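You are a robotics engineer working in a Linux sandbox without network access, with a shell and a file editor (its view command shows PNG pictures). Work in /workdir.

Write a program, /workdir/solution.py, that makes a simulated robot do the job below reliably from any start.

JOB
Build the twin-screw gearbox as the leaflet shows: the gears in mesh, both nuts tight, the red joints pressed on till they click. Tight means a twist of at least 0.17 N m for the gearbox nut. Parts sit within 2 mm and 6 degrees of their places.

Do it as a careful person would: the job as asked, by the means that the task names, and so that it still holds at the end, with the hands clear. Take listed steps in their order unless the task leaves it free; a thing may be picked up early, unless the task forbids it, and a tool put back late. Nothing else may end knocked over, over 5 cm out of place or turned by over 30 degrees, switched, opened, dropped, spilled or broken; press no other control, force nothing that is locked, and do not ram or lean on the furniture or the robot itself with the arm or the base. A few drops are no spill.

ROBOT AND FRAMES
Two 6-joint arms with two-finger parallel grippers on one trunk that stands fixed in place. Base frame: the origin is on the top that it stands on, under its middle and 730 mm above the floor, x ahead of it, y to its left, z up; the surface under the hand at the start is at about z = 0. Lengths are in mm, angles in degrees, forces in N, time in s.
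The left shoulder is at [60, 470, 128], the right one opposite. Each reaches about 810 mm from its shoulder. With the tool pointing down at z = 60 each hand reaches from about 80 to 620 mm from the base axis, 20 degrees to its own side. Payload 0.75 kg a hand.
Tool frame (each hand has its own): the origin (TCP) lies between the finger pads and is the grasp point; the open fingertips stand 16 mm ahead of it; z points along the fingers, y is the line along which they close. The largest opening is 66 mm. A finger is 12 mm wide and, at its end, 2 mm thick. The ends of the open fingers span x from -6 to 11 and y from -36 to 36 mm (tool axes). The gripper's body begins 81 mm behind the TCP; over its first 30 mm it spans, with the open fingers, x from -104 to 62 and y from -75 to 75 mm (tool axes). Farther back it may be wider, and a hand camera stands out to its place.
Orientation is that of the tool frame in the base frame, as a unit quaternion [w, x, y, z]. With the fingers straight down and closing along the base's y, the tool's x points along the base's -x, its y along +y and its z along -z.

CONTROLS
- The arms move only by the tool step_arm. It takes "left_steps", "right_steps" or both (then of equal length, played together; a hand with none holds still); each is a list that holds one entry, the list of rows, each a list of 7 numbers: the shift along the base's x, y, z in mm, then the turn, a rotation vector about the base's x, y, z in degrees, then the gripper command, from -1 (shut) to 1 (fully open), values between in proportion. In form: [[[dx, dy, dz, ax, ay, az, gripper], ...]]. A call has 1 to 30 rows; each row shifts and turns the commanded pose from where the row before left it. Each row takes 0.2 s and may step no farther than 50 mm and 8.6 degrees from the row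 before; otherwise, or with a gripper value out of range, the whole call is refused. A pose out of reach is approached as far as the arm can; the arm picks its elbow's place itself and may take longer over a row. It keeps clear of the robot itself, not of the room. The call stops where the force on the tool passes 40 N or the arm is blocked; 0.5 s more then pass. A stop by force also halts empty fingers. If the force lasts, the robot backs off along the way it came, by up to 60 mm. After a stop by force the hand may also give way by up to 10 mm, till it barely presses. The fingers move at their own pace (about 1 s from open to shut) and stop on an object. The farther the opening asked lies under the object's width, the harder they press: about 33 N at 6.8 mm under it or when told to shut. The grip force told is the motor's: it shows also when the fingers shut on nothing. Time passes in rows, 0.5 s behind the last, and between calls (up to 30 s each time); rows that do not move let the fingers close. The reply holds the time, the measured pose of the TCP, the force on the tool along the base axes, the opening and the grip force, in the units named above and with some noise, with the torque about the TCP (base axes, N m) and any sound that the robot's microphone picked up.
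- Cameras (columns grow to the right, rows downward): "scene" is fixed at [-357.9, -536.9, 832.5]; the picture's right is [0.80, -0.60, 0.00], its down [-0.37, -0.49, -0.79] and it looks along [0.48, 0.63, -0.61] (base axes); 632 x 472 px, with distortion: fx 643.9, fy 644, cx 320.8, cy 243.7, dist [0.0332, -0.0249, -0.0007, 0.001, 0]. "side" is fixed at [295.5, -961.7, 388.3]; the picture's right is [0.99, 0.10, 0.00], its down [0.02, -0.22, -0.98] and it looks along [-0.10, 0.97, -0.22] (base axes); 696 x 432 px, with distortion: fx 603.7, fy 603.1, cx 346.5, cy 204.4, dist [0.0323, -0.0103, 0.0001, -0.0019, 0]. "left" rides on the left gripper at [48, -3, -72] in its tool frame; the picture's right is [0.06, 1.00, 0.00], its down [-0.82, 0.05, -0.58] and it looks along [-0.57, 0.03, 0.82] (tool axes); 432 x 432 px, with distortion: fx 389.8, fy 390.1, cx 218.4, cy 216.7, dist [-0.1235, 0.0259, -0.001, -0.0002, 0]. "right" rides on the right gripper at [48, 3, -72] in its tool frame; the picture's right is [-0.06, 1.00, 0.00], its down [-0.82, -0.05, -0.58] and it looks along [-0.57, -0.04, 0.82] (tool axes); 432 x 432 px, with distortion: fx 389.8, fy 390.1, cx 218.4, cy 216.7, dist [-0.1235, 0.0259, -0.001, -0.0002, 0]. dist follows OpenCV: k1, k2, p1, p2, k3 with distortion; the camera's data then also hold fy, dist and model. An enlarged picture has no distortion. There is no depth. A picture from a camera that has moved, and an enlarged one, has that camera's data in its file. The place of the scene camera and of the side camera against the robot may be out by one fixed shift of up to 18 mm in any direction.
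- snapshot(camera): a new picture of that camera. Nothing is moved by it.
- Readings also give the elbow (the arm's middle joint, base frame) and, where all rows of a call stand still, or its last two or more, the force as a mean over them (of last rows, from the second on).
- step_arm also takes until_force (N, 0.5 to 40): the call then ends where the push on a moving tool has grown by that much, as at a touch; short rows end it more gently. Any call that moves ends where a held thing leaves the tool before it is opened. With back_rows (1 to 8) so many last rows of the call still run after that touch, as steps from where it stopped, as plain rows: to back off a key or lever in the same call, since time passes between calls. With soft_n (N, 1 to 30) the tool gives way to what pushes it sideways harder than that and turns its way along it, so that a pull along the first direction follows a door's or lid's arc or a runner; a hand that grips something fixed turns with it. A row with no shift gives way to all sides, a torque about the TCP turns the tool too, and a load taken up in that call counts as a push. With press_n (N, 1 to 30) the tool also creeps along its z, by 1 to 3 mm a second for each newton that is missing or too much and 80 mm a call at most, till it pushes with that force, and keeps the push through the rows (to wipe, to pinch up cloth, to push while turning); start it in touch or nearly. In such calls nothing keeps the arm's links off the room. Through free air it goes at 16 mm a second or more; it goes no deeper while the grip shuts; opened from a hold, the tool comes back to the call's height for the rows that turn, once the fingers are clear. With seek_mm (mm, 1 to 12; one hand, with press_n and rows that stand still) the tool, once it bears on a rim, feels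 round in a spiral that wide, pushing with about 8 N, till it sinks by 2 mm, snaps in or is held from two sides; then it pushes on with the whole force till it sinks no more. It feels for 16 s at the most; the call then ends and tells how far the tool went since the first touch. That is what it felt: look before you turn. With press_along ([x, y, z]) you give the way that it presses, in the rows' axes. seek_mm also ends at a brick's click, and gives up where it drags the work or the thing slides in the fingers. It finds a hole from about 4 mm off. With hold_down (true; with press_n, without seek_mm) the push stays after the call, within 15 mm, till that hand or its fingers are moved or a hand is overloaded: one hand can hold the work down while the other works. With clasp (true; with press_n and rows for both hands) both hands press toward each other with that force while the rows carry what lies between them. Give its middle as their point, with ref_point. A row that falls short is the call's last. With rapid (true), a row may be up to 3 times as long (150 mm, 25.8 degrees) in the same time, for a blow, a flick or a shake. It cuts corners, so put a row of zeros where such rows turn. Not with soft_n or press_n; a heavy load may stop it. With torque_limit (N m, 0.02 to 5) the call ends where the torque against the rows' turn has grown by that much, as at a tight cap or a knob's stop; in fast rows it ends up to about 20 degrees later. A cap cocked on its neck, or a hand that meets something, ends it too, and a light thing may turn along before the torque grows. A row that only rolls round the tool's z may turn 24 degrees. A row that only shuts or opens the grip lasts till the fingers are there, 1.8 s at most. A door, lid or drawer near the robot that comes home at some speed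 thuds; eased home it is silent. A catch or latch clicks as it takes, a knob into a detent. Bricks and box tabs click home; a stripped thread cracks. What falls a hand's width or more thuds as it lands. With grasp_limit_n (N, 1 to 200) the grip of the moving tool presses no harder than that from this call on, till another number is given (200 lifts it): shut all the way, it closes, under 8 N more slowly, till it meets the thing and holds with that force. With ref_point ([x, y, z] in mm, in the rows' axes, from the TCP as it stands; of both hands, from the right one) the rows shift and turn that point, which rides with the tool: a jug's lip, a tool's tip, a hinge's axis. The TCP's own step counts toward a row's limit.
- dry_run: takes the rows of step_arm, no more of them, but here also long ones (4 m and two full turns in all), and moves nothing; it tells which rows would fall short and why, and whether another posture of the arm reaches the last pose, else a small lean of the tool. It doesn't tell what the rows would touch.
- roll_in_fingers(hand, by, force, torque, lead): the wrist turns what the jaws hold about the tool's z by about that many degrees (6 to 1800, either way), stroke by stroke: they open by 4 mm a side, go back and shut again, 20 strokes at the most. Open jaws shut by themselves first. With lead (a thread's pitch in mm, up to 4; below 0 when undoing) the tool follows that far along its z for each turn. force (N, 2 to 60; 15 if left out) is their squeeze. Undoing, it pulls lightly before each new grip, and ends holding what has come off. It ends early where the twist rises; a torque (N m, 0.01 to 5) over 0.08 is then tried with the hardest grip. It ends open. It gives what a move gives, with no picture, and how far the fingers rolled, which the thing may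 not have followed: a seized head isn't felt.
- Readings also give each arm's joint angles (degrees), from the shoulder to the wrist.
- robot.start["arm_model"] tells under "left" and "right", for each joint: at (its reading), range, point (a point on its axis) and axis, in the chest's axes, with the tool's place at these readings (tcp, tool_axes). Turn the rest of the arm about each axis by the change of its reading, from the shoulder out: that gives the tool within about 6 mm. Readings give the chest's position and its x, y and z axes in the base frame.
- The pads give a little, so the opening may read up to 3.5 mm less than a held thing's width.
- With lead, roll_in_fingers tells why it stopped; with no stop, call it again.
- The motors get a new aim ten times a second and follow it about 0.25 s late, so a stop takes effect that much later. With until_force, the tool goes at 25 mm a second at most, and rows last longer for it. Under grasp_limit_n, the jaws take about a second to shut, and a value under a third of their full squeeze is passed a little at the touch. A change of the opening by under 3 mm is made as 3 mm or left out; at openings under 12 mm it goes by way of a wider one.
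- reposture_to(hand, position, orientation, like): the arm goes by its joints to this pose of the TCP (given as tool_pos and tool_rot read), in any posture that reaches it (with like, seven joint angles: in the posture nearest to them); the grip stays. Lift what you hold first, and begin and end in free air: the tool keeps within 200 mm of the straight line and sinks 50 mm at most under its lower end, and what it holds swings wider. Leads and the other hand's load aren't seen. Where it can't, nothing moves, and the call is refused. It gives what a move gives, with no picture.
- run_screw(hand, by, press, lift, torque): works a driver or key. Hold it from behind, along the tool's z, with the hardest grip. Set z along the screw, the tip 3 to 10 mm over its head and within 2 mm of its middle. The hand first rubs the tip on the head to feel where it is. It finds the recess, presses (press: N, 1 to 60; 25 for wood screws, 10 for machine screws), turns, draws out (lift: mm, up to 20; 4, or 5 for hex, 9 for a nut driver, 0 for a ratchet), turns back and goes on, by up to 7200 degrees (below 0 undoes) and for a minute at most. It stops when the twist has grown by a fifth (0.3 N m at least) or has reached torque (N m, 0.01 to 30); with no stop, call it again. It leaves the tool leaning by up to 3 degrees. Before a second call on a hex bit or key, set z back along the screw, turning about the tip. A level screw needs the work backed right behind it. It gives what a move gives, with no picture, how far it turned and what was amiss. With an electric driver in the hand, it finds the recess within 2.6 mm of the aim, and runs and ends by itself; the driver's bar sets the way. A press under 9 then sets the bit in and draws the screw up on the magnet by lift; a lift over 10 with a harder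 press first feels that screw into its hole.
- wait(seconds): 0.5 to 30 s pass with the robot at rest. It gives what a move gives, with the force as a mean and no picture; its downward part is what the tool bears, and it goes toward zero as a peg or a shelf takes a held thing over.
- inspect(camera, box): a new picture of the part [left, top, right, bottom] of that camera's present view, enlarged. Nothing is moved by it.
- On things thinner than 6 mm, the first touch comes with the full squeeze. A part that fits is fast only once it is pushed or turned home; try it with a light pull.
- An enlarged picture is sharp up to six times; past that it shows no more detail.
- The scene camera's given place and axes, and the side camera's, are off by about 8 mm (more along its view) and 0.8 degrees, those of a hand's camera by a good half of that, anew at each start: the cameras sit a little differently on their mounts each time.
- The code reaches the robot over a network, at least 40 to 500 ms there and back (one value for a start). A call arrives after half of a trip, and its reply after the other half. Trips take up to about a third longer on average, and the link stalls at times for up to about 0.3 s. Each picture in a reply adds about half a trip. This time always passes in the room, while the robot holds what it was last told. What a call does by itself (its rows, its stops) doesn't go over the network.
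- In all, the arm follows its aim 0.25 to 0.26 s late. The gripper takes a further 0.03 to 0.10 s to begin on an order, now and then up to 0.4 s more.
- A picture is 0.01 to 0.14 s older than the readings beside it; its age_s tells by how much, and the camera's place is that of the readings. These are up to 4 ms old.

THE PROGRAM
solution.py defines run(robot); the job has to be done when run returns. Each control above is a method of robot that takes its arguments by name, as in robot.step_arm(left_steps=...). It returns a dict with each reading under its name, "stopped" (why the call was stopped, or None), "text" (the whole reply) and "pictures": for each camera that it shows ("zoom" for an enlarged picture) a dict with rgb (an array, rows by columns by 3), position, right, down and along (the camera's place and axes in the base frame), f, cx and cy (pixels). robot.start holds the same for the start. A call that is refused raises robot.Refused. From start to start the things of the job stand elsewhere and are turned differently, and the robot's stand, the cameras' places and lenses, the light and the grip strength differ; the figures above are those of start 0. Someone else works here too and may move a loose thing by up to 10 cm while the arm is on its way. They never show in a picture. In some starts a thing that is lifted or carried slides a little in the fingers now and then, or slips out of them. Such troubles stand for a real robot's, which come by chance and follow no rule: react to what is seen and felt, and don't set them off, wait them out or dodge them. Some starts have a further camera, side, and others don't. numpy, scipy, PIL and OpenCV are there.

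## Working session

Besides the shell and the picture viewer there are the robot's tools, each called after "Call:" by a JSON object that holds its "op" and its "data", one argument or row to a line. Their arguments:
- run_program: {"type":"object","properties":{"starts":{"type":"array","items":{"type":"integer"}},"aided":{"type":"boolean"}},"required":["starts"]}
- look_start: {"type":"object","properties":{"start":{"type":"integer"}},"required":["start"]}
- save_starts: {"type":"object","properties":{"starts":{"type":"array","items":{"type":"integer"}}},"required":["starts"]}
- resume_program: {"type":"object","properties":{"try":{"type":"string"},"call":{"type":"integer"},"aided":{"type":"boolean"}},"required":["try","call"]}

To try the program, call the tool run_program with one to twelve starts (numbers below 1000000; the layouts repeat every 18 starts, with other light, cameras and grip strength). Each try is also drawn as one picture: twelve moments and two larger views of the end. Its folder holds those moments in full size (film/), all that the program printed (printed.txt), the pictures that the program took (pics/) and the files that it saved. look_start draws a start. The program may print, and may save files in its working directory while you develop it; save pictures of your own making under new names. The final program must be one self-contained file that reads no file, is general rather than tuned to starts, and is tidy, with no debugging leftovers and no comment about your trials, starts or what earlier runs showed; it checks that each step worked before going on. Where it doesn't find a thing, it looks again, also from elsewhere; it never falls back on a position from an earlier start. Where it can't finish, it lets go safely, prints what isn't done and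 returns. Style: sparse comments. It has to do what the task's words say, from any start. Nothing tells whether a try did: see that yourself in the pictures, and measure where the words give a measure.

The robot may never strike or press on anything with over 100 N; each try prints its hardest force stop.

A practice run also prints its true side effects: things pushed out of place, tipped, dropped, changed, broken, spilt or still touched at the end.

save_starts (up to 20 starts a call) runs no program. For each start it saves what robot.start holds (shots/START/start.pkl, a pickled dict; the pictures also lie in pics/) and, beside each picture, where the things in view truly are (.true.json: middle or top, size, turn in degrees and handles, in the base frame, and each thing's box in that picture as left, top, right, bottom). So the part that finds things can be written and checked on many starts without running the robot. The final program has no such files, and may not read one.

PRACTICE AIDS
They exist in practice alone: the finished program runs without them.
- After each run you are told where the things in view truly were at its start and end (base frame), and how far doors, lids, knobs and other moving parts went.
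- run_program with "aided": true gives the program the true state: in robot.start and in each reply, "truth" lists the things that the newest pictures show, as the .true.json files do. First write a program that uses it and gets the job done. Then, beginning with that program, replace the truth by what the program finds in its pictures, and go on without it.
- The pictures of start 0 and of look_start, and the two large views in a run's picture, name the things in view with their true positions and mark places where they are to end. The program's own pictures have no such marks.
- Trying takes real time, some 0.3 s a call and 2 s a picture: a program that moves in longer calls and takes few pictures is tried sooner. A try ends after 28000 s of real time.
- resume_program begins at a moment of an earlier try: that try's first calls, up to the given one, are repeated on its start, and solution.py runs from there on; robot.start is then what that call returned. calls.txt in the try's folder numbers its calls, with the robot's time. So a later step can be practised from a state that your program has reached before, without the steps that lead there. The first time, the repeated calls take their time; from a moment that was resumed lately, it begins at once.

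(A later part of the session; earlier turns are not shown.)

Call:
{"op": "run_program", "data": {
  "starts": [63,64,65,66,67,68,69,70,71,72,73,74]
}}

```text
start 63: the program ran to its end; ended at 1612 s after 741 calls; force stops 0; side effects: none; picture: runs/033_start63/film.png
truly, at the start (base frame, mm): bronze bush middle [466.0, 225.0, 8.0], turned -170.0 degrees; bronze bush middle [389.0, -106.0, 8.0], turned 33.0 degrees; bronze bush middle [187.0, 293.0, 8.0], turned 3.0 degrees; bronze bush middle [166.0, 95.0, 8.0], turned -20.0 degrees; large gear middle [353.0, 438.0, 32.0], turned 104.0 degrees; small gear middle [413.0, 232.0, 6.0], turned -46.0 degrees; spacer sleeve middle [222.0, 240.0, 14.0], turned 121.0 degrees; large gear middle [238.0, 160.0, 32.0], turned -108.0 degrees; small gear middle [150.0, 333.0, 6.0], turned -144.0 degrees; spacer sleeve middle [471.0, 354.0, 14.0], turned -98.0 degrees; bearing bar middle [472.0, 76.0, 17.0], turned -82.0 degrees; gearbox nut middle [424.0, -205.0, 7.0], turned -148.0 degrees; drive joint middle [404.0, 56.0, 8.0], turned 13.0 degrees; gearbox nut middle [395.0, 122.0, 7.0], turned -178.0 degrees; drive joint middle [255.0, -163.0, 8.0], turned 125.0 degrees; pump nut middle [320.0, -345.0, 96.0], turned -90.0 degrees
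truly, at the end (base frame, mm): bronze bush middle [340.0, 18.0, 110.0], turned 160.0 degrees; bronze bush middle [340.0, 102.0, 110.0], turned 50.0 degrees; bronze bush middle [340.0, 18.0, 75.0], turned 169.0 degrees; bronze bush middle [340.0, 102.0, 75.0], turned 68.0 degrees; large gear middle [340.0, 102.0, 100.0], turned -7.0 degrees; small gear middle [340.0, 71.0, 88.0], turned 168.0 degrees; spacer sleeve middle [340.0, -25.0, 88.0], turned 151.0 degrees; large gear middle [340.0, 18.0, 100.0], turned 39.0 degrees; small gear middle [340.0, 50.0, 88.0], turned -26.0 degrees; spacer sleeve middle [341.0, 144.0, 88.0], turned 101.0 degrees; bearing bar middle [340.0, 60.0, 106.0], turned -90.0 degrees; gearbox nut middle [340.0, -24.0, 116.0], turned -85.0 degrees; drive joint middle [340.0, 18.0, 135.0], turned -129.0 degrees; gearbox nut middle [340.0, 144.0, 116.0], turned -86.0 degrees; drive joint middle [340.0, 102.0, 135.0], turned -121.0 degrees; pump nut middle [320.0, -345.0, 96.0], turned -90.0 degrees
Trying again: the bush is not where it was.

start 64: the program ran to its end; ended at 1714 s after 761 calls; force stops 0; side effects: none; picture: runs/033_start64/film.png
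truly, at the start (base frame, mm): bronze bush middle [420.0, -54.0, 8.0], turned 131.0 degrees; bronze bush middle [88.0, 174.0, 8.0], turned 174.0 degrees; bronze bush middle [242.0, -77.0, 8.0], turned 153.0 degrees; bronze bush middle [390.0, 189.0, 8.0], turned -51.0 degrees; large gear middle [313.0, 414.0, 32.0], turned 49.0 degrees; small gear middle [473.0, 336.0, 6.0], turned 13.0 degrees; spacer sleeve middle [444.0, 222.0, 14.0], turned -40.0 degrees; large gear middle [321.0, 191.0, 27.0], turned -156.0 degrees; small gear middle [429.0, 285.0, 6.0], turned 165.0 degrees; spacer sleeve middle [498.0, 232.0, 14.0], turned -22.0 degrees; bearing bar middle [462.0, 93.0, 17.0], turned -102.0 degrees; gearbox nut middle [177.0, 107.0, 7.0], turned -11.0 degrees; drive joint middle [415.0, -150.0, 8.0], turned 111.0 degrees; gearbox nut middle [147.0, -8.0, 7.0], turned -142.0 degrees; drive joint middle [236.0, 145.0, 8.0], turned 36.0 degrees; pump nut middle [320.0, -255.0, 96.0], turned -90.0 degrees
truly, at the end (base frame, mm): bronze bush middle [340.0, 103.0, 110.0], turned 177.0 degrees; bronze bush middle [340.0, 102.0, 75.0], turned 128.0 degrees; bronze bush middle [340.0, 19.0, 110.0], turned 18.0 degrees; bronze bush middle [340.0, 18.0, 75.0], turned -22.0 degrees; large gear middle [340.0, 19.0, 100.0], turned 52.0 degrees; small gear middle [340.0, 71.0, 88.0], turned -143.0 degrees; spacer sleeve middle [340.0, -23.0, 88.0], turned 35.0 degrees; large gear middle [340.0, 103.0, 100.0], turned -147.0 degrees; small gear middle [340.0, 50.0, 88.0], turned -77.0 degrees; spacer sleeve middle [340.0, 145.0, 88.0], turned 8.0 degrees; bearing bar middle [340.0, 61.0, 106.0], turned -90.0 degrees; gearbox nut middle [340.0, 144.0, 116.0], turned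 61.0 degrees; drive joint middle [340.0, 103.0, 135.0], turned -164.0 degrees; gearbox nut middle [340.0, -24.0, 116.0], turned 151.0 degrees; drive joint middle [340.0, 19.0, 135.0], turned -119.0 degrees; pump nut middle [320.0, -345.0, 96.0], turned -90.0 degrees

start 65: the program ran to its end; ended at 1480 s after 736 calls; force stops 0; side effects: none; picture: runs/033_start65/film.png
truly, at the start (base frame, mm): bronze bush middle [111.0, 97.0, 8.0], turned -121.0 degrees; bronze bush middle [450.0, -93.0, 8.0], turned 99.0 degrees; bronze bush middle [263.0, -14.0, 8.0], turned 5.0 degrees; bronze bush middle [231.0, -72.0, 8.0], turned -62.0 degrees; large gear middle [237.0, 162.0, 32.0], turned -122.0 degrees; small gear middle [418.0, 207.0, 6.0], turned 3.0 degrees; spacer sleeve middle [145.0, 230.0, 14.0], turned 98.0 degrees; large gear middle [412.0, 352.0, 32.0], turned -34.0 degrees; small gear middle [218.0, -9.0, 6.0], turned 62.0 degrees; spacer sleeve middle [230.0, 240.0, 14.0], turned 83.0 degrees; bearing bar middle [453.0, 72.0, 17.0], turned -98.0 degrees; gearbox nut middle [247.0, 59.0, 7.0], turned 167.0 degrees; drive joint middle [305.0, 183.0, 8.0], turned -146.0 degrees; gearbox nut middle [424.0, -183.0, 7.0], turned -79.0 degrees; drive joint middle [395.0, 105.0, 8.0], turned 73.0 degrees; pump nut middle [320.0, -345.0, 96.0], turned -90.0 degrees
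truly, at the end (base frame, mm): bronze bush middle [340.0, 18.0, 75.0], turned 11.0 degrees; bronze bush middle [340.0, 103.0, 110.0], turned 44.0 degrees; bronze bush middle [340.0, 102.0, 75.0], turned -102.0 degrees; bronze bush middle [340.0, 18.0, 110.0], turned 162.0 degrees; large gear middle [340.0, 102.0, 100.0], turned 147.0 degrees; small gear middle [340.0, 50.0, 88.0], turned 128.0 degrees; spacer sleeve middle [340.0, 144.0, 88.0], turned 113.0 degrees; large gear middle [340.0, 18.0, 100.0], turned -26.0 degrees; small gear middle [340.0, 70.0, 88.0], turned 114.0 degrees; spacer sleeve middle [340.0, -24.0, 88.0], turned -171.0 degrees; bearing bar middle [340.0, 61.0, 106.0], turned -90.0 degrees; gearbox nut middle [340.0, 144.0, 116.0], turned -149.0 degrees; drive joint middle [340.0, 18.0, 135.0], turned 168.0 degrees; gearbox nut middle [340.0, -24.0, 116.0], turned -110.0 degrees; drive joint middle [340.0, 103.0, 135.0], turned -157.0 degrees; pump nut middle [320.0, -345.0, 96.0], turned -90.0 degrees

start 66: the program ran to its end; ended at 1679 s after 793 calls; force stops 0; side effects: none; picture: runs/033_start66/film.png
truly, at the start (base frame, mm): bronze bush middle [167.0, 292.0, 8.0], turned 69.0 degrees; bronze bush middle [430.0, 324.0, 8.0], turned -122.0 degrees; bronze bush middle [243.0, 171.0, 8.0], turned 167.0 degrees; bronze bush middle [480.0, 9.0, 8.0], turned -106.0 degrees; large gear middle [64.0, 156.0, 32.0], turned -63.0 degrees; small gear middle [509.0, 413.0, 6.0], turned 160.0 degrees; spacer sleeve middle [149.0, 101.0, 14.0], turned 101.0 degrees; large gear middle [352.0, -103.0, 32.0], turned 67.0 degrees; small gear middle [406.0, 231.0, 6.0], turned 24.0 degrees; spacer sleeve middle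 [272.0, 77.0, 14.0], turned 108.0 degrees; bearing bar middle [434.0, 84.0, 17.0], turned -88.0 degrees; gearbox nut middle [156.0, -79.0, 7.0], turned 67.0 degrees; drive joint middle [445.0, -78.0, 8.0], turned -119.0 degrees; gearbox nut middle [452.0, -141.0, 7.0], turned 67.0 degrees; drive joint middle [183.0, 143.0, 8.0], turned 13.0 degrees; pump nut middle [320.0, -345.0, 96.0], turned -90.0 degrees
truly, at the end (base frame, mm): bronze bush middle [340.0, 102.0, 75.0], turned -6.0 degrees; bronze bush middle [340.0, 18.0, 110.0], turned -61.0 degrees; bronze bush middle [340.0, 18.0, 75.0], turned -72.0 degrees; bronze bush middle [340.0, 103.0, 110.0], turned 164.0 degrees; large gear middle [340.0, 18.0, 100.0], turned 130.0 degrees; small gear middle [340.0, 70.0, 88.0], turned 167.0 degrees; spacer sleeve middle [340.0, 144.0, 88.0], turned -4.0 degrees; large gear middle [340.0, 102.0, 100.0], turned 147.0 degrees; small gear middle [340.0, 49.0, 88.0], turned 127.0 degrees; spacer sleeve middle [340.0, -24.0, 88.0], turned 167.0 degrees; bearing bar middle [340.0, 61.0, 106.0], turned -90.0 degrees; gearbox nut middle [340.0, -24.0, 116.0], turned 55.0 degrees; drive joint middle [340.0, 102.0, 135.0], turned -75.0 degrees; gearbox nut middle [340.0, 144.0, 116.0], turned 58.0 degrees; drive joint middle [340.0, 18.0, 135.0], turned -139.0 degrees; pump nut middle [320.0, -345.0, 96.0], turned -90.0 degrees
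Trying again: the small gear is not where it was.

start 67: the program ran to its end; ended at 1725 s after 743 calls; force stops 0; side effects: none; picture: runs/033_start67/film.png
truly, at the start (base frame, mm): bronze bush middle [485.0, 401.0, 8.0], turned -20.0 degrees; bronze bush middle [504.0, 113.0, 8.0], turned 158.0 degrees; bronze bush middle [134.0, 45.0, 8.0], turned -125.0 degrees; bronze bush middle [410.0, -96.0, 8.0], turned -168.0 degrees; large gear middle [146.0, 135.0, 32.0], turned 62.0 degrees; small gear middle [383.0, 230.0, 6.0], turned -144.0 degrees; spacer sleeve middle [221.0, 265.0, 14.0], turned -50.0 degrees; large gear middle [363.0, 482.0, 32.0], turned 17.0 degrees; small gear middle [212.0, 141.0, 6.0], turned 163.0 degrees; spacer sleeve middle [170.0, 210.0, 14.0], turned 130.0 degrees; bearing bar middle [453.0, 203.0, 17.0], turned -93.0 degrees; gearbox nut middle [249.0, 62.0, 7.0], turned 30.0 degrees; drive joint middle [434.0, 56.0, 8.0], turned -29.0 degrees; gearbox nut middle [449.0, -159.0, 7.0], turned -93.0 degrees; drive joint middle [509.0, 58.0, 8.0], turned 90.0 degrees; pump nut middle [320.0, -295.0, 96.0], turned -90.0 degrees
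truly, at the end (base frame, mm): bronze bush middle [340.0, 152.0, 75.0], turned 159.0 degrees; bronze bush middle [340.0, 68.0, 110.0], turned -11.0 degrees; bronze bush middle [340.0, 68.0, 75.0], turned -21.0 degrees; bronze bush middle [340.0, 152.0, 110.0], turned -168.0 degrees; large gear middle [340.0, 152.0, 100.0], turned 45.0 degrees; small gear middle [340.0, 100.0, 88.0], turned -155.0 degrees; spacer sleeve middle [340.0, 26.0, 88.0], turned 38.0 degrees; large gear middle [340.0, 68.0, 100.0], turned 38.0 degrees; small gear middle [340.0, 120.0, 88.0], turned 39.0 degrees; spacer sleeve middle [341.0, 194.0, 88.0], turned 158.0 degrees; bearing bar middle [340.0, 110.0, 106.0], turned -90.0 degrees; gearbox nut middle [340.0, 26.0, 116.0], turned -169.0 degrees; drive joint middle [340.0, 68.0, 135.0], turned 79.0 degrees; gearbox nut middle [340.0, 194.0, 116.0], turned 128.0 degrees; drive joint middle [340.0, 152.0, 135.0], turned -119.0 degrees; pump nut middle [320.0, -295.0, 96.0], turned -90.0 degrees
Trying again: the large gear is not where it was.

start 68: the program ran to its end; ended at 1703 s after 805 calls; force stops 0; side effects: none; picture: runs/033_start68/film.png
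truly, at the start (base frame, mm): bronze bush middle [92.0, -75.0, 8.0], turned -12.0 degrees; bronze bush middle [508.0, 201.0, 8.0], turned -121.0 degrees; bronze bush middle [405.0, 67.0, 8.0], turned 75.0 degrees; bronze bush middle [311.0, -174.0, 8.0], turned -127.0 degrees; large gear middle [488.0, 345.0, 32.0], turned -27.0 degrees; small gear middle [425.0, 212.0, 6.0], turned -147.0 degrees; spacer sleeve middle [76.0, 182.0, 14.0], turned -117.0 degrees; large gear middle [142.0, 252.0, 32.0], turned 171.0 degrees; small gear middle [252.0, 361.0, 6.0], turned -34.0 degrees; spacer sleeve middle [286.0, 424.0, 14.0], turned 157.0 degrees; bearing bar middle [477.0, -24.0, 17.0], turned -83.0 degrees; gearbox nut middle [260.0, 13.0, 7.0], turned 11.0 degrees; drive joint middle [259.0, 121.0, 8.0], turned 3.0 degrees; gearbox nut middle [285.0, 68.0, 7.0], turned -35.0 degrees; drive joint middle [195.0, 55.0, 8.0], turned 138.0 degrees; pump nut middle [320.0, -345.0, 96.0], turned -90.0 degrees
truly, at the end (base frame, mm): bronze bush middle [340.0, 102.0, 110.0], turned -88.0 degrees; bronze bush middle [341.0, 18.0, 110.0], turned -22.0 degrees; bronze bush middle [340.0, 18.0, 75.0], turned 15.0 degrees; large gear middle [340.0, 102.0, 100.0], turned 132.0 degrees; small gear middle [340.0, 71.0, 88.0], turned -164.0 degrees; spacer sleeve middle [340.0, -24.0, 88.0], turned -72.0 degrees; large gear middle [340.0, 18.0, 100.0], turned -101.0 degrees; small gear middle [340.0, 49.0, 88.0], turned 150.0 degrees; spacer sleeve middle [340.0, 144.0, 88.0], turned 143.0 degrees; bearing bar middle [341.0, 60.0, 106.0], turned -90.0 degrees; gearbox nut middle [340.0, -24.0, 116.0], turned 50.0 degrees; drive joint middle [340.0, 19.0, 136.0], turned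 157.0 degrees; gearbox nut middle [340.0, 144.0, 116.0], turned 24.0 degrees; drive joint middle [341.0, 102.0, 135.0], turned -120.0 degrees; pump nut middle [320.0, -345.0, 96.0], turned -90.0 degrees; clamp bar middle [320.0, -300.0, 86.0], turned -90.0 degrees
Trying again: the bush is not where it was.
Trying again: the large gear slid in the fingers.

start 69: the program ran to its end; ended at 1407 s after 704 calls; force stops 0; side effects: none; picture: runs/033_start69/film.png
truly, at the start (base frame, mm): bronze bush middle [453.0, 270.0, 8.0], turned -17.0 degrees; bronze bush middle [422.0, 16.0, 8.0], turned 136.0 degrees; bronze bush middle [163.0, 27.0, 8.0], turned 30.0 degrees; bronze bush middle [398.0, 198.0, 8.0], turned -28.0 degrees; large gear middle [393.0, 92.0, 32.0], turned 15.0 degrees; small gear middle [94.0, 139.0, 6.0], turned 16.0 degrees; spacer sleeve middle [120.0, 304.0, 14.0], turned -54.0 degrees; large gear middle [174.0, 384.0, 32.0], turned 130.0 degrees; small gear middle [456.0, 325.0, 6.0], turned -23.0 degrees; spacer sleeve middle [516.0, 291.0, 14.0], turned 130.0 degrees; bearing bar middle [489.0, 138.0, 17.0], turned -100.0 degrees; gearbox nut middle [220.0, 37.0, 7.0], turned 52.0 degrees; drive joint middle [224.0, -49.0, 8.0], turned 97.0 degrees; gearbox nut middle [473.0, -43.0, 7.0], turned -50.0 degrees; drive joint middle [110.0, 40.0, 8.0], turned -86.0 degrees; pump nut middle [320.0, -345.0, 96.0], turned -90.0 degrees
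truly, at the end (base frame, mm): bronze bush middle [340.0, 102.0, 75.0], turned -91.0 degrees; bronze bush middle [340.0, 102.0, 110.0], turned 16.0 degrees; bronze bush middle [340.0, 18.0, 110.0], turned 43.0 degrees; bronze bush middle [340.0, 18.0, 75.0], turned -56.0 degrees; large gear middle [340.0, 102.0, 100.0], turned 97.0 degrees; small gear middle [340.0, 50.0, 88.0], turned 101.0 degrees; spacer sleeve middle [340.0, -24.0, 88.0], turned 126.0 degrees; large gear middle [340.0, 18.0, 100.0], turned -154.0 degrees; small gear middle [340.0, 70.0, 88.0], turned -165.0 degrees; spacer sleeve middle [341.0, 144.0, 88.0], turned 159.0 degrees; bearing bar middle [340.0, 59.0, 106.0], turned -90.0 degrees; gearbox nut middle [340.0, -24.0, 116.0], turned 17.0 degrees; drive joint middle [340.0, 102.0, 135.0], turned -116.0 degrees; gearbox nut middle [340.0, 144.0, 116.0], turned 108.0 degrees; drive joint middle [340.0, 18.0, 135.0], turned -141.0 degrees; pump nut middle [320.0, -345.0, 96.0], turned -90.0 degrees
Trying again: the joint is not in the fingers.

start 70: the program ran to its end; ended at 1460 s after 694 calls; force stops 0; side effects: none; picture: runs/033_start70/film.png
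truly, at the start (base frame, mm): bronze bush middle [238.0, 165.0, 8.0], turned 53.0 degrees; bronze bush middle [386.0, 127.0, 8.0], turned -120.0 degrees; bronze bush middle [220.0, 391.0, 8.0], turned -128.0 degrees; bronze bush middle [482.0, 318.0, 8.0], turned 87.0 degrees; large gear middle [493.0, 598.0, 32.0], turned -84.0 degrees; small gear middle [207.0, 495.0, 6.0], turned 87.0 degrees; spacer sleeve middle [211.0, 310.0, 14.0], turned -149.0 degrees; large gear middle [164.0, 586.0, 32.0], turned 74.0 degrees; small gear middle [470.0, 463.0, 6.0], turned 116.0 degrees; spacer sleeve middle [260.0, 367.0, 14.0], turned -125.0 degrees; bearing bar middle [430.0, 217.0, 17.0], turned -91.0 degrees; gearbox nut middle [430.0, 52.0, 7.0], turned -19.0 degrees; drive joint middle [234.0, 36.0, 8.0], turned 100.0 degrees; gearbox nut middle [231.0, 243.0, 7.0], turned 135.0 degrees; drive joint middle [318.0, 86.0, 8.0], turned 86.0 degrees; gear holder middle [340.0, 485.0, 10.0], turned -90.0 degrees
truly, at the end (base frame, mm): bronze bush middle [340.0, 218.0, 75.0], turned -143.0 degrees; bronze bush middle [340.0, 218.0, 110.0], turned 32.0 degrees; bronze bush middle [340.0, 302.0, 75.0], turned -158.0 degrees; bronze bush middle [340.0, 302.0, 110.0], turned 11.0 degrees; large gear middle [340.0, 302.0, 100.0], turned 109.0 degrees; small gear middle [340.0, 249.0, 88.0], turned 154.0 degrees; spacer sleeve middle [340.0, 176.0, 88.0], turned 17.0 degrees; large gear middle [340.0, 218.0, 100.0], turned 78.0 degrees; small gear middle [340.0, 270.0, 88.0], turned -13.0 degrees; spacer sleeve middle [341.0, 344.0, 88.0], turned -79.0 degrees; bearing bar middle [340.0, 261.0, 106.0], turned -90.0 degrees; gearbox nut middle [340.0, 344.0, 116.0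], turned -96.0 degrees; drive joint middle [340.0, 302.0, 135.0], turned -104.0 degrees; gearbox nut middle [340.0, 176.0, 116.0], turned -112.0 degrees; drive joint middle [340.0, 218.0, 135.0], turned 62.0 degrees; beacon mast middle [372.0, -607.0, 31.0], turned -90.0 degrees

start 71: the program ran to its end; ended at 1682 s after 797 calls; force stops 0; side effects: none; picture: runs/033_start71/film.png
truly, at the start (base frame, mm): bronze bush middle [262.0, 169.0, 8.0], turned -53.0 degrees; bronze bush middle [139.0, 86.0, 8.0], turned -59.0 degrees; bronze bush middle [528.0, -56.0, 8.0], turned 69.0 degrees; bronze bush middle [253.0, 68.0, 8.0], turned -41.0 degrees; large gear middle [262.0, 239.0, 32.0], turned -59.0 degrees; small gear middle [147.0, 34.0, 6.0], turned 8.0 degrees; spacer sleeve middle [195.0, 323.0, 14.0], turned -94.0 degrees; large gear middle [509.0, 397.0, 32.0], turned -126.0 degrees; small gear middle [204.0, 60.0, 6.0], turned -89.0 degrees; spacer sleeve middle [487.0, -52.0, 14.0], turned -27.0 degrees; bearing bar middle [460.0, 90.0, 17.0], turned -90.0 degrees; gearbox nut middle [459.0, -209.0, 7.0], turned -156.0 degrees; drive joint middle [324.0, -116.0, 8.0], turned -168.0 degrees; gearbox nut middle [401.0, 145.0, 7.0], turned 78.0 degrees; drive joint middle [337.0, -66.0, 7.0], turned -74.0 degrees; gear holder middle [340.0, 285.0, 10.0], turned -90.0 degrees
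truly, at the end (base frame, mm): bronze bush middle [340.0, 18.0, 75.0], turned 146.0 degrees; bronze bush middle [340.0, 18.0, 110.0], turned 165.0 degrees; bronze bush middle [340.0, 102.0, 110.0], turned 56.0 degrees; bronze bush middle [340.0, 102.0, 75.0], turned -102.0 degrees; large gear middle [340.0, 18.0, 100.0], turned 103.0 degrees; small gear middle [340.0, 71.0, 88.0], turned 90.0 degrees; spacer sleeve middle [340.0, 144.0, 88.0], turned -79.0 degrees; large gear middle [340.0, 102.0, 100.0], turned 135.0 degrees; small gear middle [340.0, 49.0, 88.0], turned 25.0 degrees; spacer sleeve middle [340.0, -24.0, 88.0], turned 17.0 degrees; bearing bar middle [340.0, 61.0, 106.0], turned -90.0 degrees; gearbox nut middle [340.0, -24.0, 116.0], turned -132.0 degrees; drive joint middle [340.0, 102.0, 135.0], turned -75.0 degrees; gearbox nut middle [340.0, 144.0, 116.0], turned 152.0 degrees; drive joint middle [340.0, 18.0, 135.0], turned 88.0 degrees; pump nut middle [320.0, -345.0, 96.0], turned -90.0 degrees
Trying again: the bush is not where it was.

start 72: the program ran to its end; ended at 1614 s after 734 calls; force stops 0; side effects: none; picture: runs/033_start72/film.png
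truly, at the start (base frame, mm): bronze bush middle [151.0, 178.0, 8.0], turned -98.0 degrees; bronze bush middle [178.0, 369.0, 8.0], turned -99.0 degrees; bronze bush middle [403.0, -59.0, 8.0], turned 109.0 degrees; bronze bush middle [341.0, 140.0, 8.0], turned 62.0 degrees; large gear middle [7.0, 318.0, 32.0], turned 69.0 degrees; small gear middle [224.0, 231.0, 6.0], turned 165.0 degrees; spacer sleeve middle [70.0, 117.0, 14.0], turned -158.0 degrees; large gear middle [396.0, 375.0, 32.0], turned -164.0 degrees; small gear middle [174.0, 299.0, 6.0], turned -115.0 degrees; spacer sleeve middle [367.0, 233.0, 14.0], turned -91.0 degrees; bearing bar middle [434.0, 206.0, 17.0], turned -99.0 degrees; gearbox nut middle [191.0, 6.0, 7.0], turned -36.0 degrees; drive joint middle [211.0, 142.0, 8.0], turned -110.0 degrees; gearbox nut middle [381.0, 62.0, 7.0], turned -121.0 degrees; drive joint middle [151.0, -124.0, 8.0], turned -24.0 degrees; pump nut middle [270.0, -295.0, 96.0], turned -90.0 degrees
truly, at the end (base frame, mm): bronze bush middle [290.0, 152.0, 75.0], turned -82.0 degrees; bronze bush middle [290.0, 68.0, 75.0], turned -12.0 degrees; bronze bush middle [290.0, 153.0, 110.0], turned -88.0 degrees; bronze bush middle [290.0, 68.0, 110.0], turned -133.0 degrees; large gear middle [290.0, 153.0, 100.0], turned 96.0 degrees; small gear middle [290.0, 99.0, 88.0], turned 50.0 degrees; spacer sleeve middle [290.0, 194.0, 88.0], turned -84.0 degrees; large gear middle [290.0, 68.0, 100.0], turned -12.0 degrees; small gear middle [290.0, 120.0, 88.0], turned -64.0 degrees; spacer sleeve middle [290.0, 26.0, 88.0], turned 58.0 degrees; bearing bar middle [290.0, 110.0, 106.0], turned -90.0 degrees; gearbox nut middle [290.0, 194.0, 116.0], turned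 -26.0 degrees; drive joint middle [290.0, 68.0, 135.0], turned -167.0 degrees; gearbox nut middle [290.0, 26.0, 116.0], turned -133.0 degrees; drive joint middle [290.0, 153.0, 136.0], turned -30.0 degrees; pump nut middle [270.0, -295.0, 96.0], turned -90.0 degrees

start 73: the program ran to its end; ended at 1491 s after 750 calls; force stops 0; side effects: none; picture: runs/033_start73/film.png
truly, at the start (base frame, mm): bronze bush middle [265.0, -80.0, 8.0], turned 167.0 degrees; bronze bush middle [249.0, -139.0, 8.0], turned 26.0 degrees; bronze bush middle [23.0, 254.0, 8.0], turned -171.0 degrees; bronze bush middle [221.0, -2.0, 8.0], turned -154.0 degrees; large gear middle [341.0, 453.0, 32.0], turned -178.0 degrees; small gear middle [371.0, 37.0, 6.0], turned -50.0 degrees; spacer sleeve middle [435.0, 454.0, 14.0], turned 56.0 degrees; large gear middle [395.0, 312.0, 32.0], turned 149.0 degrees; small gear middle [193.0, 456.0, 6.0], turned -70.0 degrees; spacer sleeve middle [360.0, 185.0, 14.0], turned -112.0 degrees; bearing bar middle [424.0, 156.0, 17.0], turned -84.0 degrees; gearbox nut middle [200.0, 218.0, 7.0], turned 161.0 degrees; drive joint middle [433.0, -41.0, 8.0], turned -109.0 degrees; gearbox nut middle [380.0, -33.0, 7.0], turned -172.0 degrees; drive joint middle [176.0, -6.0, 8.0], turned 141.0 degrees; pump nut middle [270.0, -205.0, 96.0], turned -90.0 degrees
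truly, at the end (base frame, mm): bronze bush middle [291.0, 68.0, 110.0], turned 151.0 degrees; bronze bush middle [290.0, 152.0, 110.0], turned 102.0 degrees; bronze bush middle [290.0, 68.0, 75.0], turned -79.0 degrees; bronze bush middle [290.0, 152.0, 75.0], turned -66.0 degrees; large gear middle [290.0, 152.0, 100.0], turned 110.0 degrees; small gear middle [290.0, 121.0, 88.0], turned -167.0 degrees; spacer sleeve middle [290.0, 194.0, 88.0], turned -109.0 degrees; large gear middle [290.0, 68.0, 100.0], turned -39.0 degrees; small gear middle [290.0, 100.0, 88.0], turned 1.0 degrees; spacer sleeve middle [291.0, 26.0, 88.0], turned -22.0 degrees; bearing bar middle [290.0, 110.0, 106.0], turned -90.0 degrees; gearbox nut middle [290.0, 26.0, 116.0], turned 145.0 degrees; drive joint middle [290.0, 152.0, 135.0], turned -53.0 degrees; gearbox nut middle [290.0, 194.0, 116.0], turned -134.0 degrees; drive joint middle [290.0, 68.0, 135.0], turned -166.0 degrees; pump nut middle [270.0, -295.0, 96.0], turned -90.0 degrees
Trying again: the joint is not where it was.

start 74: the program ran to its end; ended at 1495 s after 737 calls; force stops 0; side effects: none; picture: runs/033_start74/film.png
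truly, at the start (base frame, mm): bronze bush middle [246.0, -27.0, 8.0], turned 112.0 degrees; bronze bush middle [130.0, 310.0, 8.0], turned 51.0 degrees; bronze bush middle [173.0, -132.0, 8.0], turned 120.0 degrees; bronze bush middle [294.0, -100.0, 8.0], turned 151.0 degrees; large gear middle [291.0, 185.0, 32.0], turned -138.0 degrees; small gear middle [83.0, 176.0, 6.0], turned 57.0 degrees; spacer sleeve middle [352.0, 325.0, 14.0], turned -152.0 degrees; large gear middle [169.0, 25.0, 32.0], turned -22.0 degrees; small gear middle [135.0, 207.0, 6.0], turned 104.0 degrees; spacer sleeve middle [393.0, 346.0, 14.0], turned -111.0 degrees; bearing bar middle [394.0, 127.0, 17.0], turned -84.0 degrees; gearbox nut middle [327.0, -27.0, 7.0], turned 169.0 degrees; drive joint middle [170.0, -66.0, 8.0], turned 19.0 degrees; gearbox nut middle [119.0, -57.0, 7.0], turned -112.0 degrees; drive joint middle [314.0, 291.0, 8.0], turned -85.0 degrees; leaflet middle [546.0, 245.0, 133.0], turned -89.0 degrees
truly, at the end (base frame, mm): bronze bush middle [240.0, 152.0, 75.0], turned 145.0 degrees; bronze bush middle [240.0, 68.0, 75.0], turned 144.0 degrees; bronze bush middle [240.0, 152.0, 110.0], turned 1.0 degrees; bronze bush middle [240.0, 67.0, 110.0], turned -123.0 degrees; large gear middle [240.0, 68.0, 100.0], turned 65.0 degrees; small gear middle [240.0, 120.0, 88.0], turned 64.0 degrees; spacer sleeve middle [240.0, 26.0, 88.0], turned -92.0 degrees; large gear middle [240.0, 152.0, 100.0], turned 33.0 degrees; small gear middle [240.0, 99.0, 88.0], turned -127.0 degrees; spacer sleeve middle [240.0, 194.0, 88.0], turned 115.0 degrees; bearing bar middle [240.0, 109.0, 106.0], turned -90.0 degrees; gearbox nut middle [240.0, 26.0, 116.0], turned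 142.0 degrees; drive joint middle [240.0, 152.0, 135.0], turned 154.0 degrees; gearbox nut middle [240.0, 194.0, 116.0], turned 145.0 degrees; drive joint middle [240.0, 67.0, 135.0], turned 88.0 degrees; pump nut middle [220.0, -295.0, 96.0], turned -90.0 degrees
```

View /workdir/runs/033_start68/film.png

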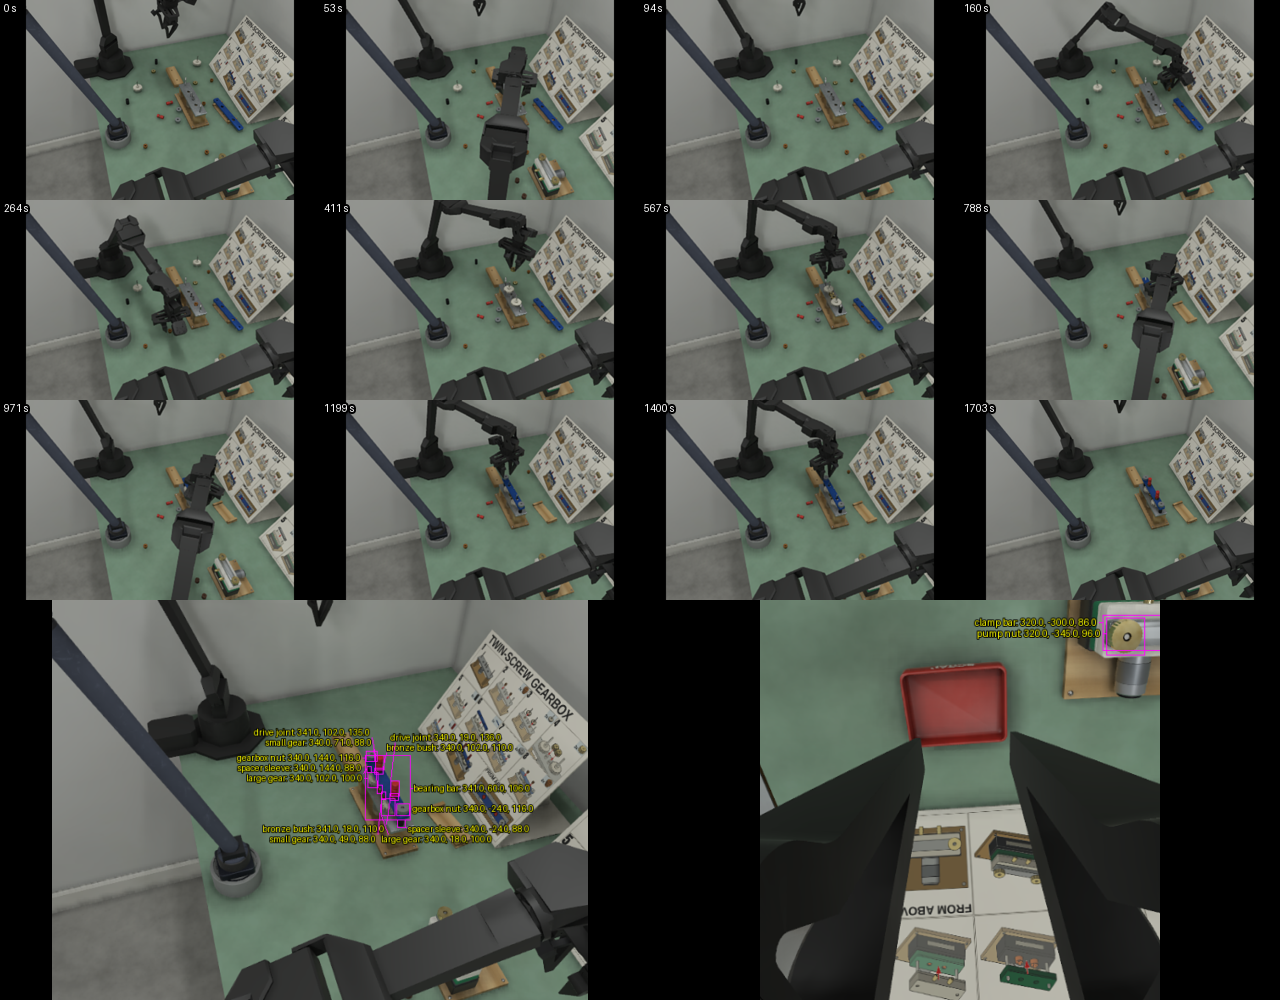

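```bash
cd /workdir && cp solution.py old/final_033.py && rm -rf old/src_033 && cp -r src old/src_033 && for s in 63 64 65 66 67 68 69 70 71 72 73 74; do echo "== $s"; cat runs/033_start$s/printed.txt; done; ls runs/033_start68 runs/033_start68/film; ls runs/033_start68/pics | wc -l; tail -30 runs/033_start68/calls.txt
```

```text
== 63
Trying again: the bush is not where it was.
== 64
== 65
== 66
Trying again: the small gear is not where it was.
== 67
Trying again: the large gear is not where it was.
== 68
Trying again: the bush is not where it was.
Trying again: the large gear slid in the fingers.
== 69
Trying again: the joint is not in the fingers.
== 70
== 71
Trying again: the bush is not where it was.
== 72
== 73
Trying again: the joint is not where it was.
== 74
runs/033_start68:
calls.txt
film
film.png
pics
printed.txt
solution.py

runs/033_start68/film:
00_0s.png
01_53s.png
02_94s.png
03_160s.png
04_264s.png
05_411s.png
06_567s.png
07_788s.png
08_971s.png
09_1199s.png
10_1400s.png
11_1703s.png
400
776 1652.0 s inspect
777 1659.0 s step_arm
778 1660.1 s step_arm
779 1660.3 s inspect
780 1660.6 s inspect
781 1662.7 s step_arm
782 1662.9 s inspect
783 1664.7 s step_arm
784 1666.6 s step_arm
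785 1669.1 s step_arm
786 1670.8 s step_arm
787 1673.3 s step_arm
788 1675.8 s step_arm
789 1676.0 s inspect
790 1677.8 s step_arm
791 1679.3 s step_arm
792 1681.2 s step_arm
793 1681.4 s inspect
794 1685.8 s step_arm
795 1685.9 s inspect
796 1686.2 s inspect
797 1687.9 s step_arm
798 1689.4 s step_arm
799 1692.0 s step_arm
800 1693.6 s step_arm
801 1695.5 s step_arm
802 1696.8 s step_arm
803 1697.0 s inspect
804 1701.2 s step_arm
805 1702.8 s step_arm
```

```bash
cd /workdir && ls runs/033_start68/pics | head -5; ls runs/033_start68/pics | grep png | tr '\n' ' ' | cut -c1-3500; echo; ls runs/033_start69/pics | grep png | tail -40 | tr '\n' ' '; cat mont.py
```

```text
000_left.json
000_left.png
000_right.json
000_right.png
000_scene.json
000_left.png 000_right.png 000_scene.png 000_side.png 003_zoom.png 005_zoom.png 008_zoom.png 010_zoom.png 013_zoom.png 015_zoom.png 018_zoom.png 020_zoom.png 023_zoom.png 028_zoom.png 029_zoom.png 032_zoom.png 034_zoom.png 037_zoom.png 039_zoom.png 042_zoom.png 044_zoom.png 047_zoom.png 049_zoom.png 052_zoom.png 054_zoom.png 059_zoom.png 062_zoom.png 066_zoom.png 067_zoom.png 069_zoom.png 080_zoom.png 084_zoom.png 093_zoom.png 094_zoom.png 097_zoom.png 103_zoom.png 107_zoom.png 108_zoom.png 110_zoom.png 117_zoom.png 121_zoom.png 125_zoom.png 126_zoom.png 128_zoom.png 134_zoom.png 137_zoom.png 138_zoom.png 141_zoom.png 147_zoom.png 150_zoom.png 159_zoom.png 160_zoom.png 162_zoom.png 168_zoom.png 170_zoom.png 171_zoom.png 173_zoom.png 180_zoom.png 184_zoom.png 188_zoom.png 189_zoom.png 191_zoom.png 197_zoom.png 199_zoom.png 200_zoom.png 202_zoom.png 210_zoom.png 214_zoom.png 217_zoom.png 218_zoom.png 220_zoom.png 226_zoom.png 228_zoom.png 229_zoom.png 234_zoom.png 235_zoom.png 237_zoom.png 241_zoom.png 245_zoom.png 249_zoom.png 250_zoom.png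 252_zoom.png 257_zoom.png 261_zoom.png 262_zoom.png 264_zoom.png 271_zoom.png 276_zoom.png 279_zoom.png 280_zoom.png 282_zoom.png 289_zoom.png 291_zoom.png 292_zoom.png 294_zoom.png 299_zoom.png 304_zoom.png 307_zoom.png 308_zoom.png 310_zoom.png 317_zoom.png 319_zoom.png 320_zoom.png 322_zoom.png 328_zoom.png 332_zoom.png 336_zoom.png 337_zoom.png 339_zoom.png 344_zoom.png 346_zoom.png 347_zoom.png 349_zoom.png 356_zoom.png 360_zoom.png 364_zoom.png 365_zoom.png 369_zoom.png 375_zoom.png 378_zoom.png 380_zoom.png 382_zoom.png 387_zoom.png 392_zoom.png 396_zoom.png 397_zoom.png 400_zoom.png 406_zoom.png 408_zoom.png 409_zoom.png 411_zoom.png 415_zoom.png 419_zoom.png 421_zoom.png 422_zoom.png 548_zoom.png 553_zoom.png 554_zoom.png 556_zoom.png 561_zoom.png 563_zoom.png 571_zoom.png 572_zoom.png 575_zoom.png 580_zoom.png 583_zoom.png 584_zoom.png 586_zoom.png 590_zoom.png 594_zoom.png 596_zoom.png 597_zoom.png 710_zoom.png 713_zoom.png 714_zoom.png 716_zoom.png 721_zoom.png 723_zoom.png 724_zoom.png 726_zoom.png 732_zoom.png 736_zoom.png 740_zoom.png 741_zoom.png 745_zoom.png 752_zoom.png 754_zoom.png 755_zoom.png 757_zoom.png 762_zoom.png 766_zoom.png 769_zoom.png 770_zoom.png 772_zoom.png 777_zoom.png 780_zoom.png 789_zoom.png 790_zoom.png 794_zoom.png 799_zoom.png 802_zoom.png 803_zoom.png 805_zoom.png 811_zoom.png 815_zoom.png 818_zoom.png 819_zoom.png 827_zoom.png 830_zoom.png 831_zoom.png 834_zoom.png 840_zoom.png 843_zoom.png 844_zoom.png 846_zoom.png 853_zoom.png 857_zoom.png 859_zoom.png 860_zoom.png 867_zoom.png 

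625_zoom.png 626_zoom.png 628_zoom.png 637_zoom.png 641_zoom.png 645_zoom.png 646_zoom.png 648_zoom.png 657_zoom.png 659_zoom.png 660_zoom.png 662_zoom.png 668_zoom.png 672_zoom.png 676_zoom.png 677_zoom.png 680_zoom.png 685_zoom.png 688_zoom.png 689_zoom.png 691_zoom.png 696_zoom.png 702_zoom.png 704_zoom.png 705_zoom.png 707_zoom.png 708_zoom.png 717_zoom.png 720_zoom.png 721_zoom.png 724_zoom.png 730_zoom.png 732_zoom.png 733_zoom.png 735_zoom.png 745_zoom.png 749_zoom.png 754_zoom.png 755_zoom.png 763_zoom.png import sys
from PIL import Image, ImageDraw
def mont(files,out,cols=3,scale=1.0,label=True):
    ims=[Image.open(f).convert('RGB') if isinstance(f,str) else f for f in files]
    if scale!=1: ims=[i.resize((int(i.width*scale),int(i.height*scale)),Image.LANCZOS) for i in ims]
    w=max(i.width for i in ims);h=max(i.height for i in ims)
    rows=(len(ims)+cols-1)//cols
    W=Image.new('RGB',(w*cols,h*rows))
    d=ImageDraw.Draw(W)
    for k,i in enumerate(ims):
        W.paste(i,(w*(k%cols),h*(k//cols)))
        if label and isinstance(files[k],str): d.text((w*(k%cols)+3,h*(k//cols)+3),files[k].split('/')[-1][:-4],fill=(255,255,0))
    W.save(out)
if __name__=='__main__':
    mont(sys.argv[4:],sys.argv[1],int(sys.argv[2]),float(sys.argv[3]))
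```

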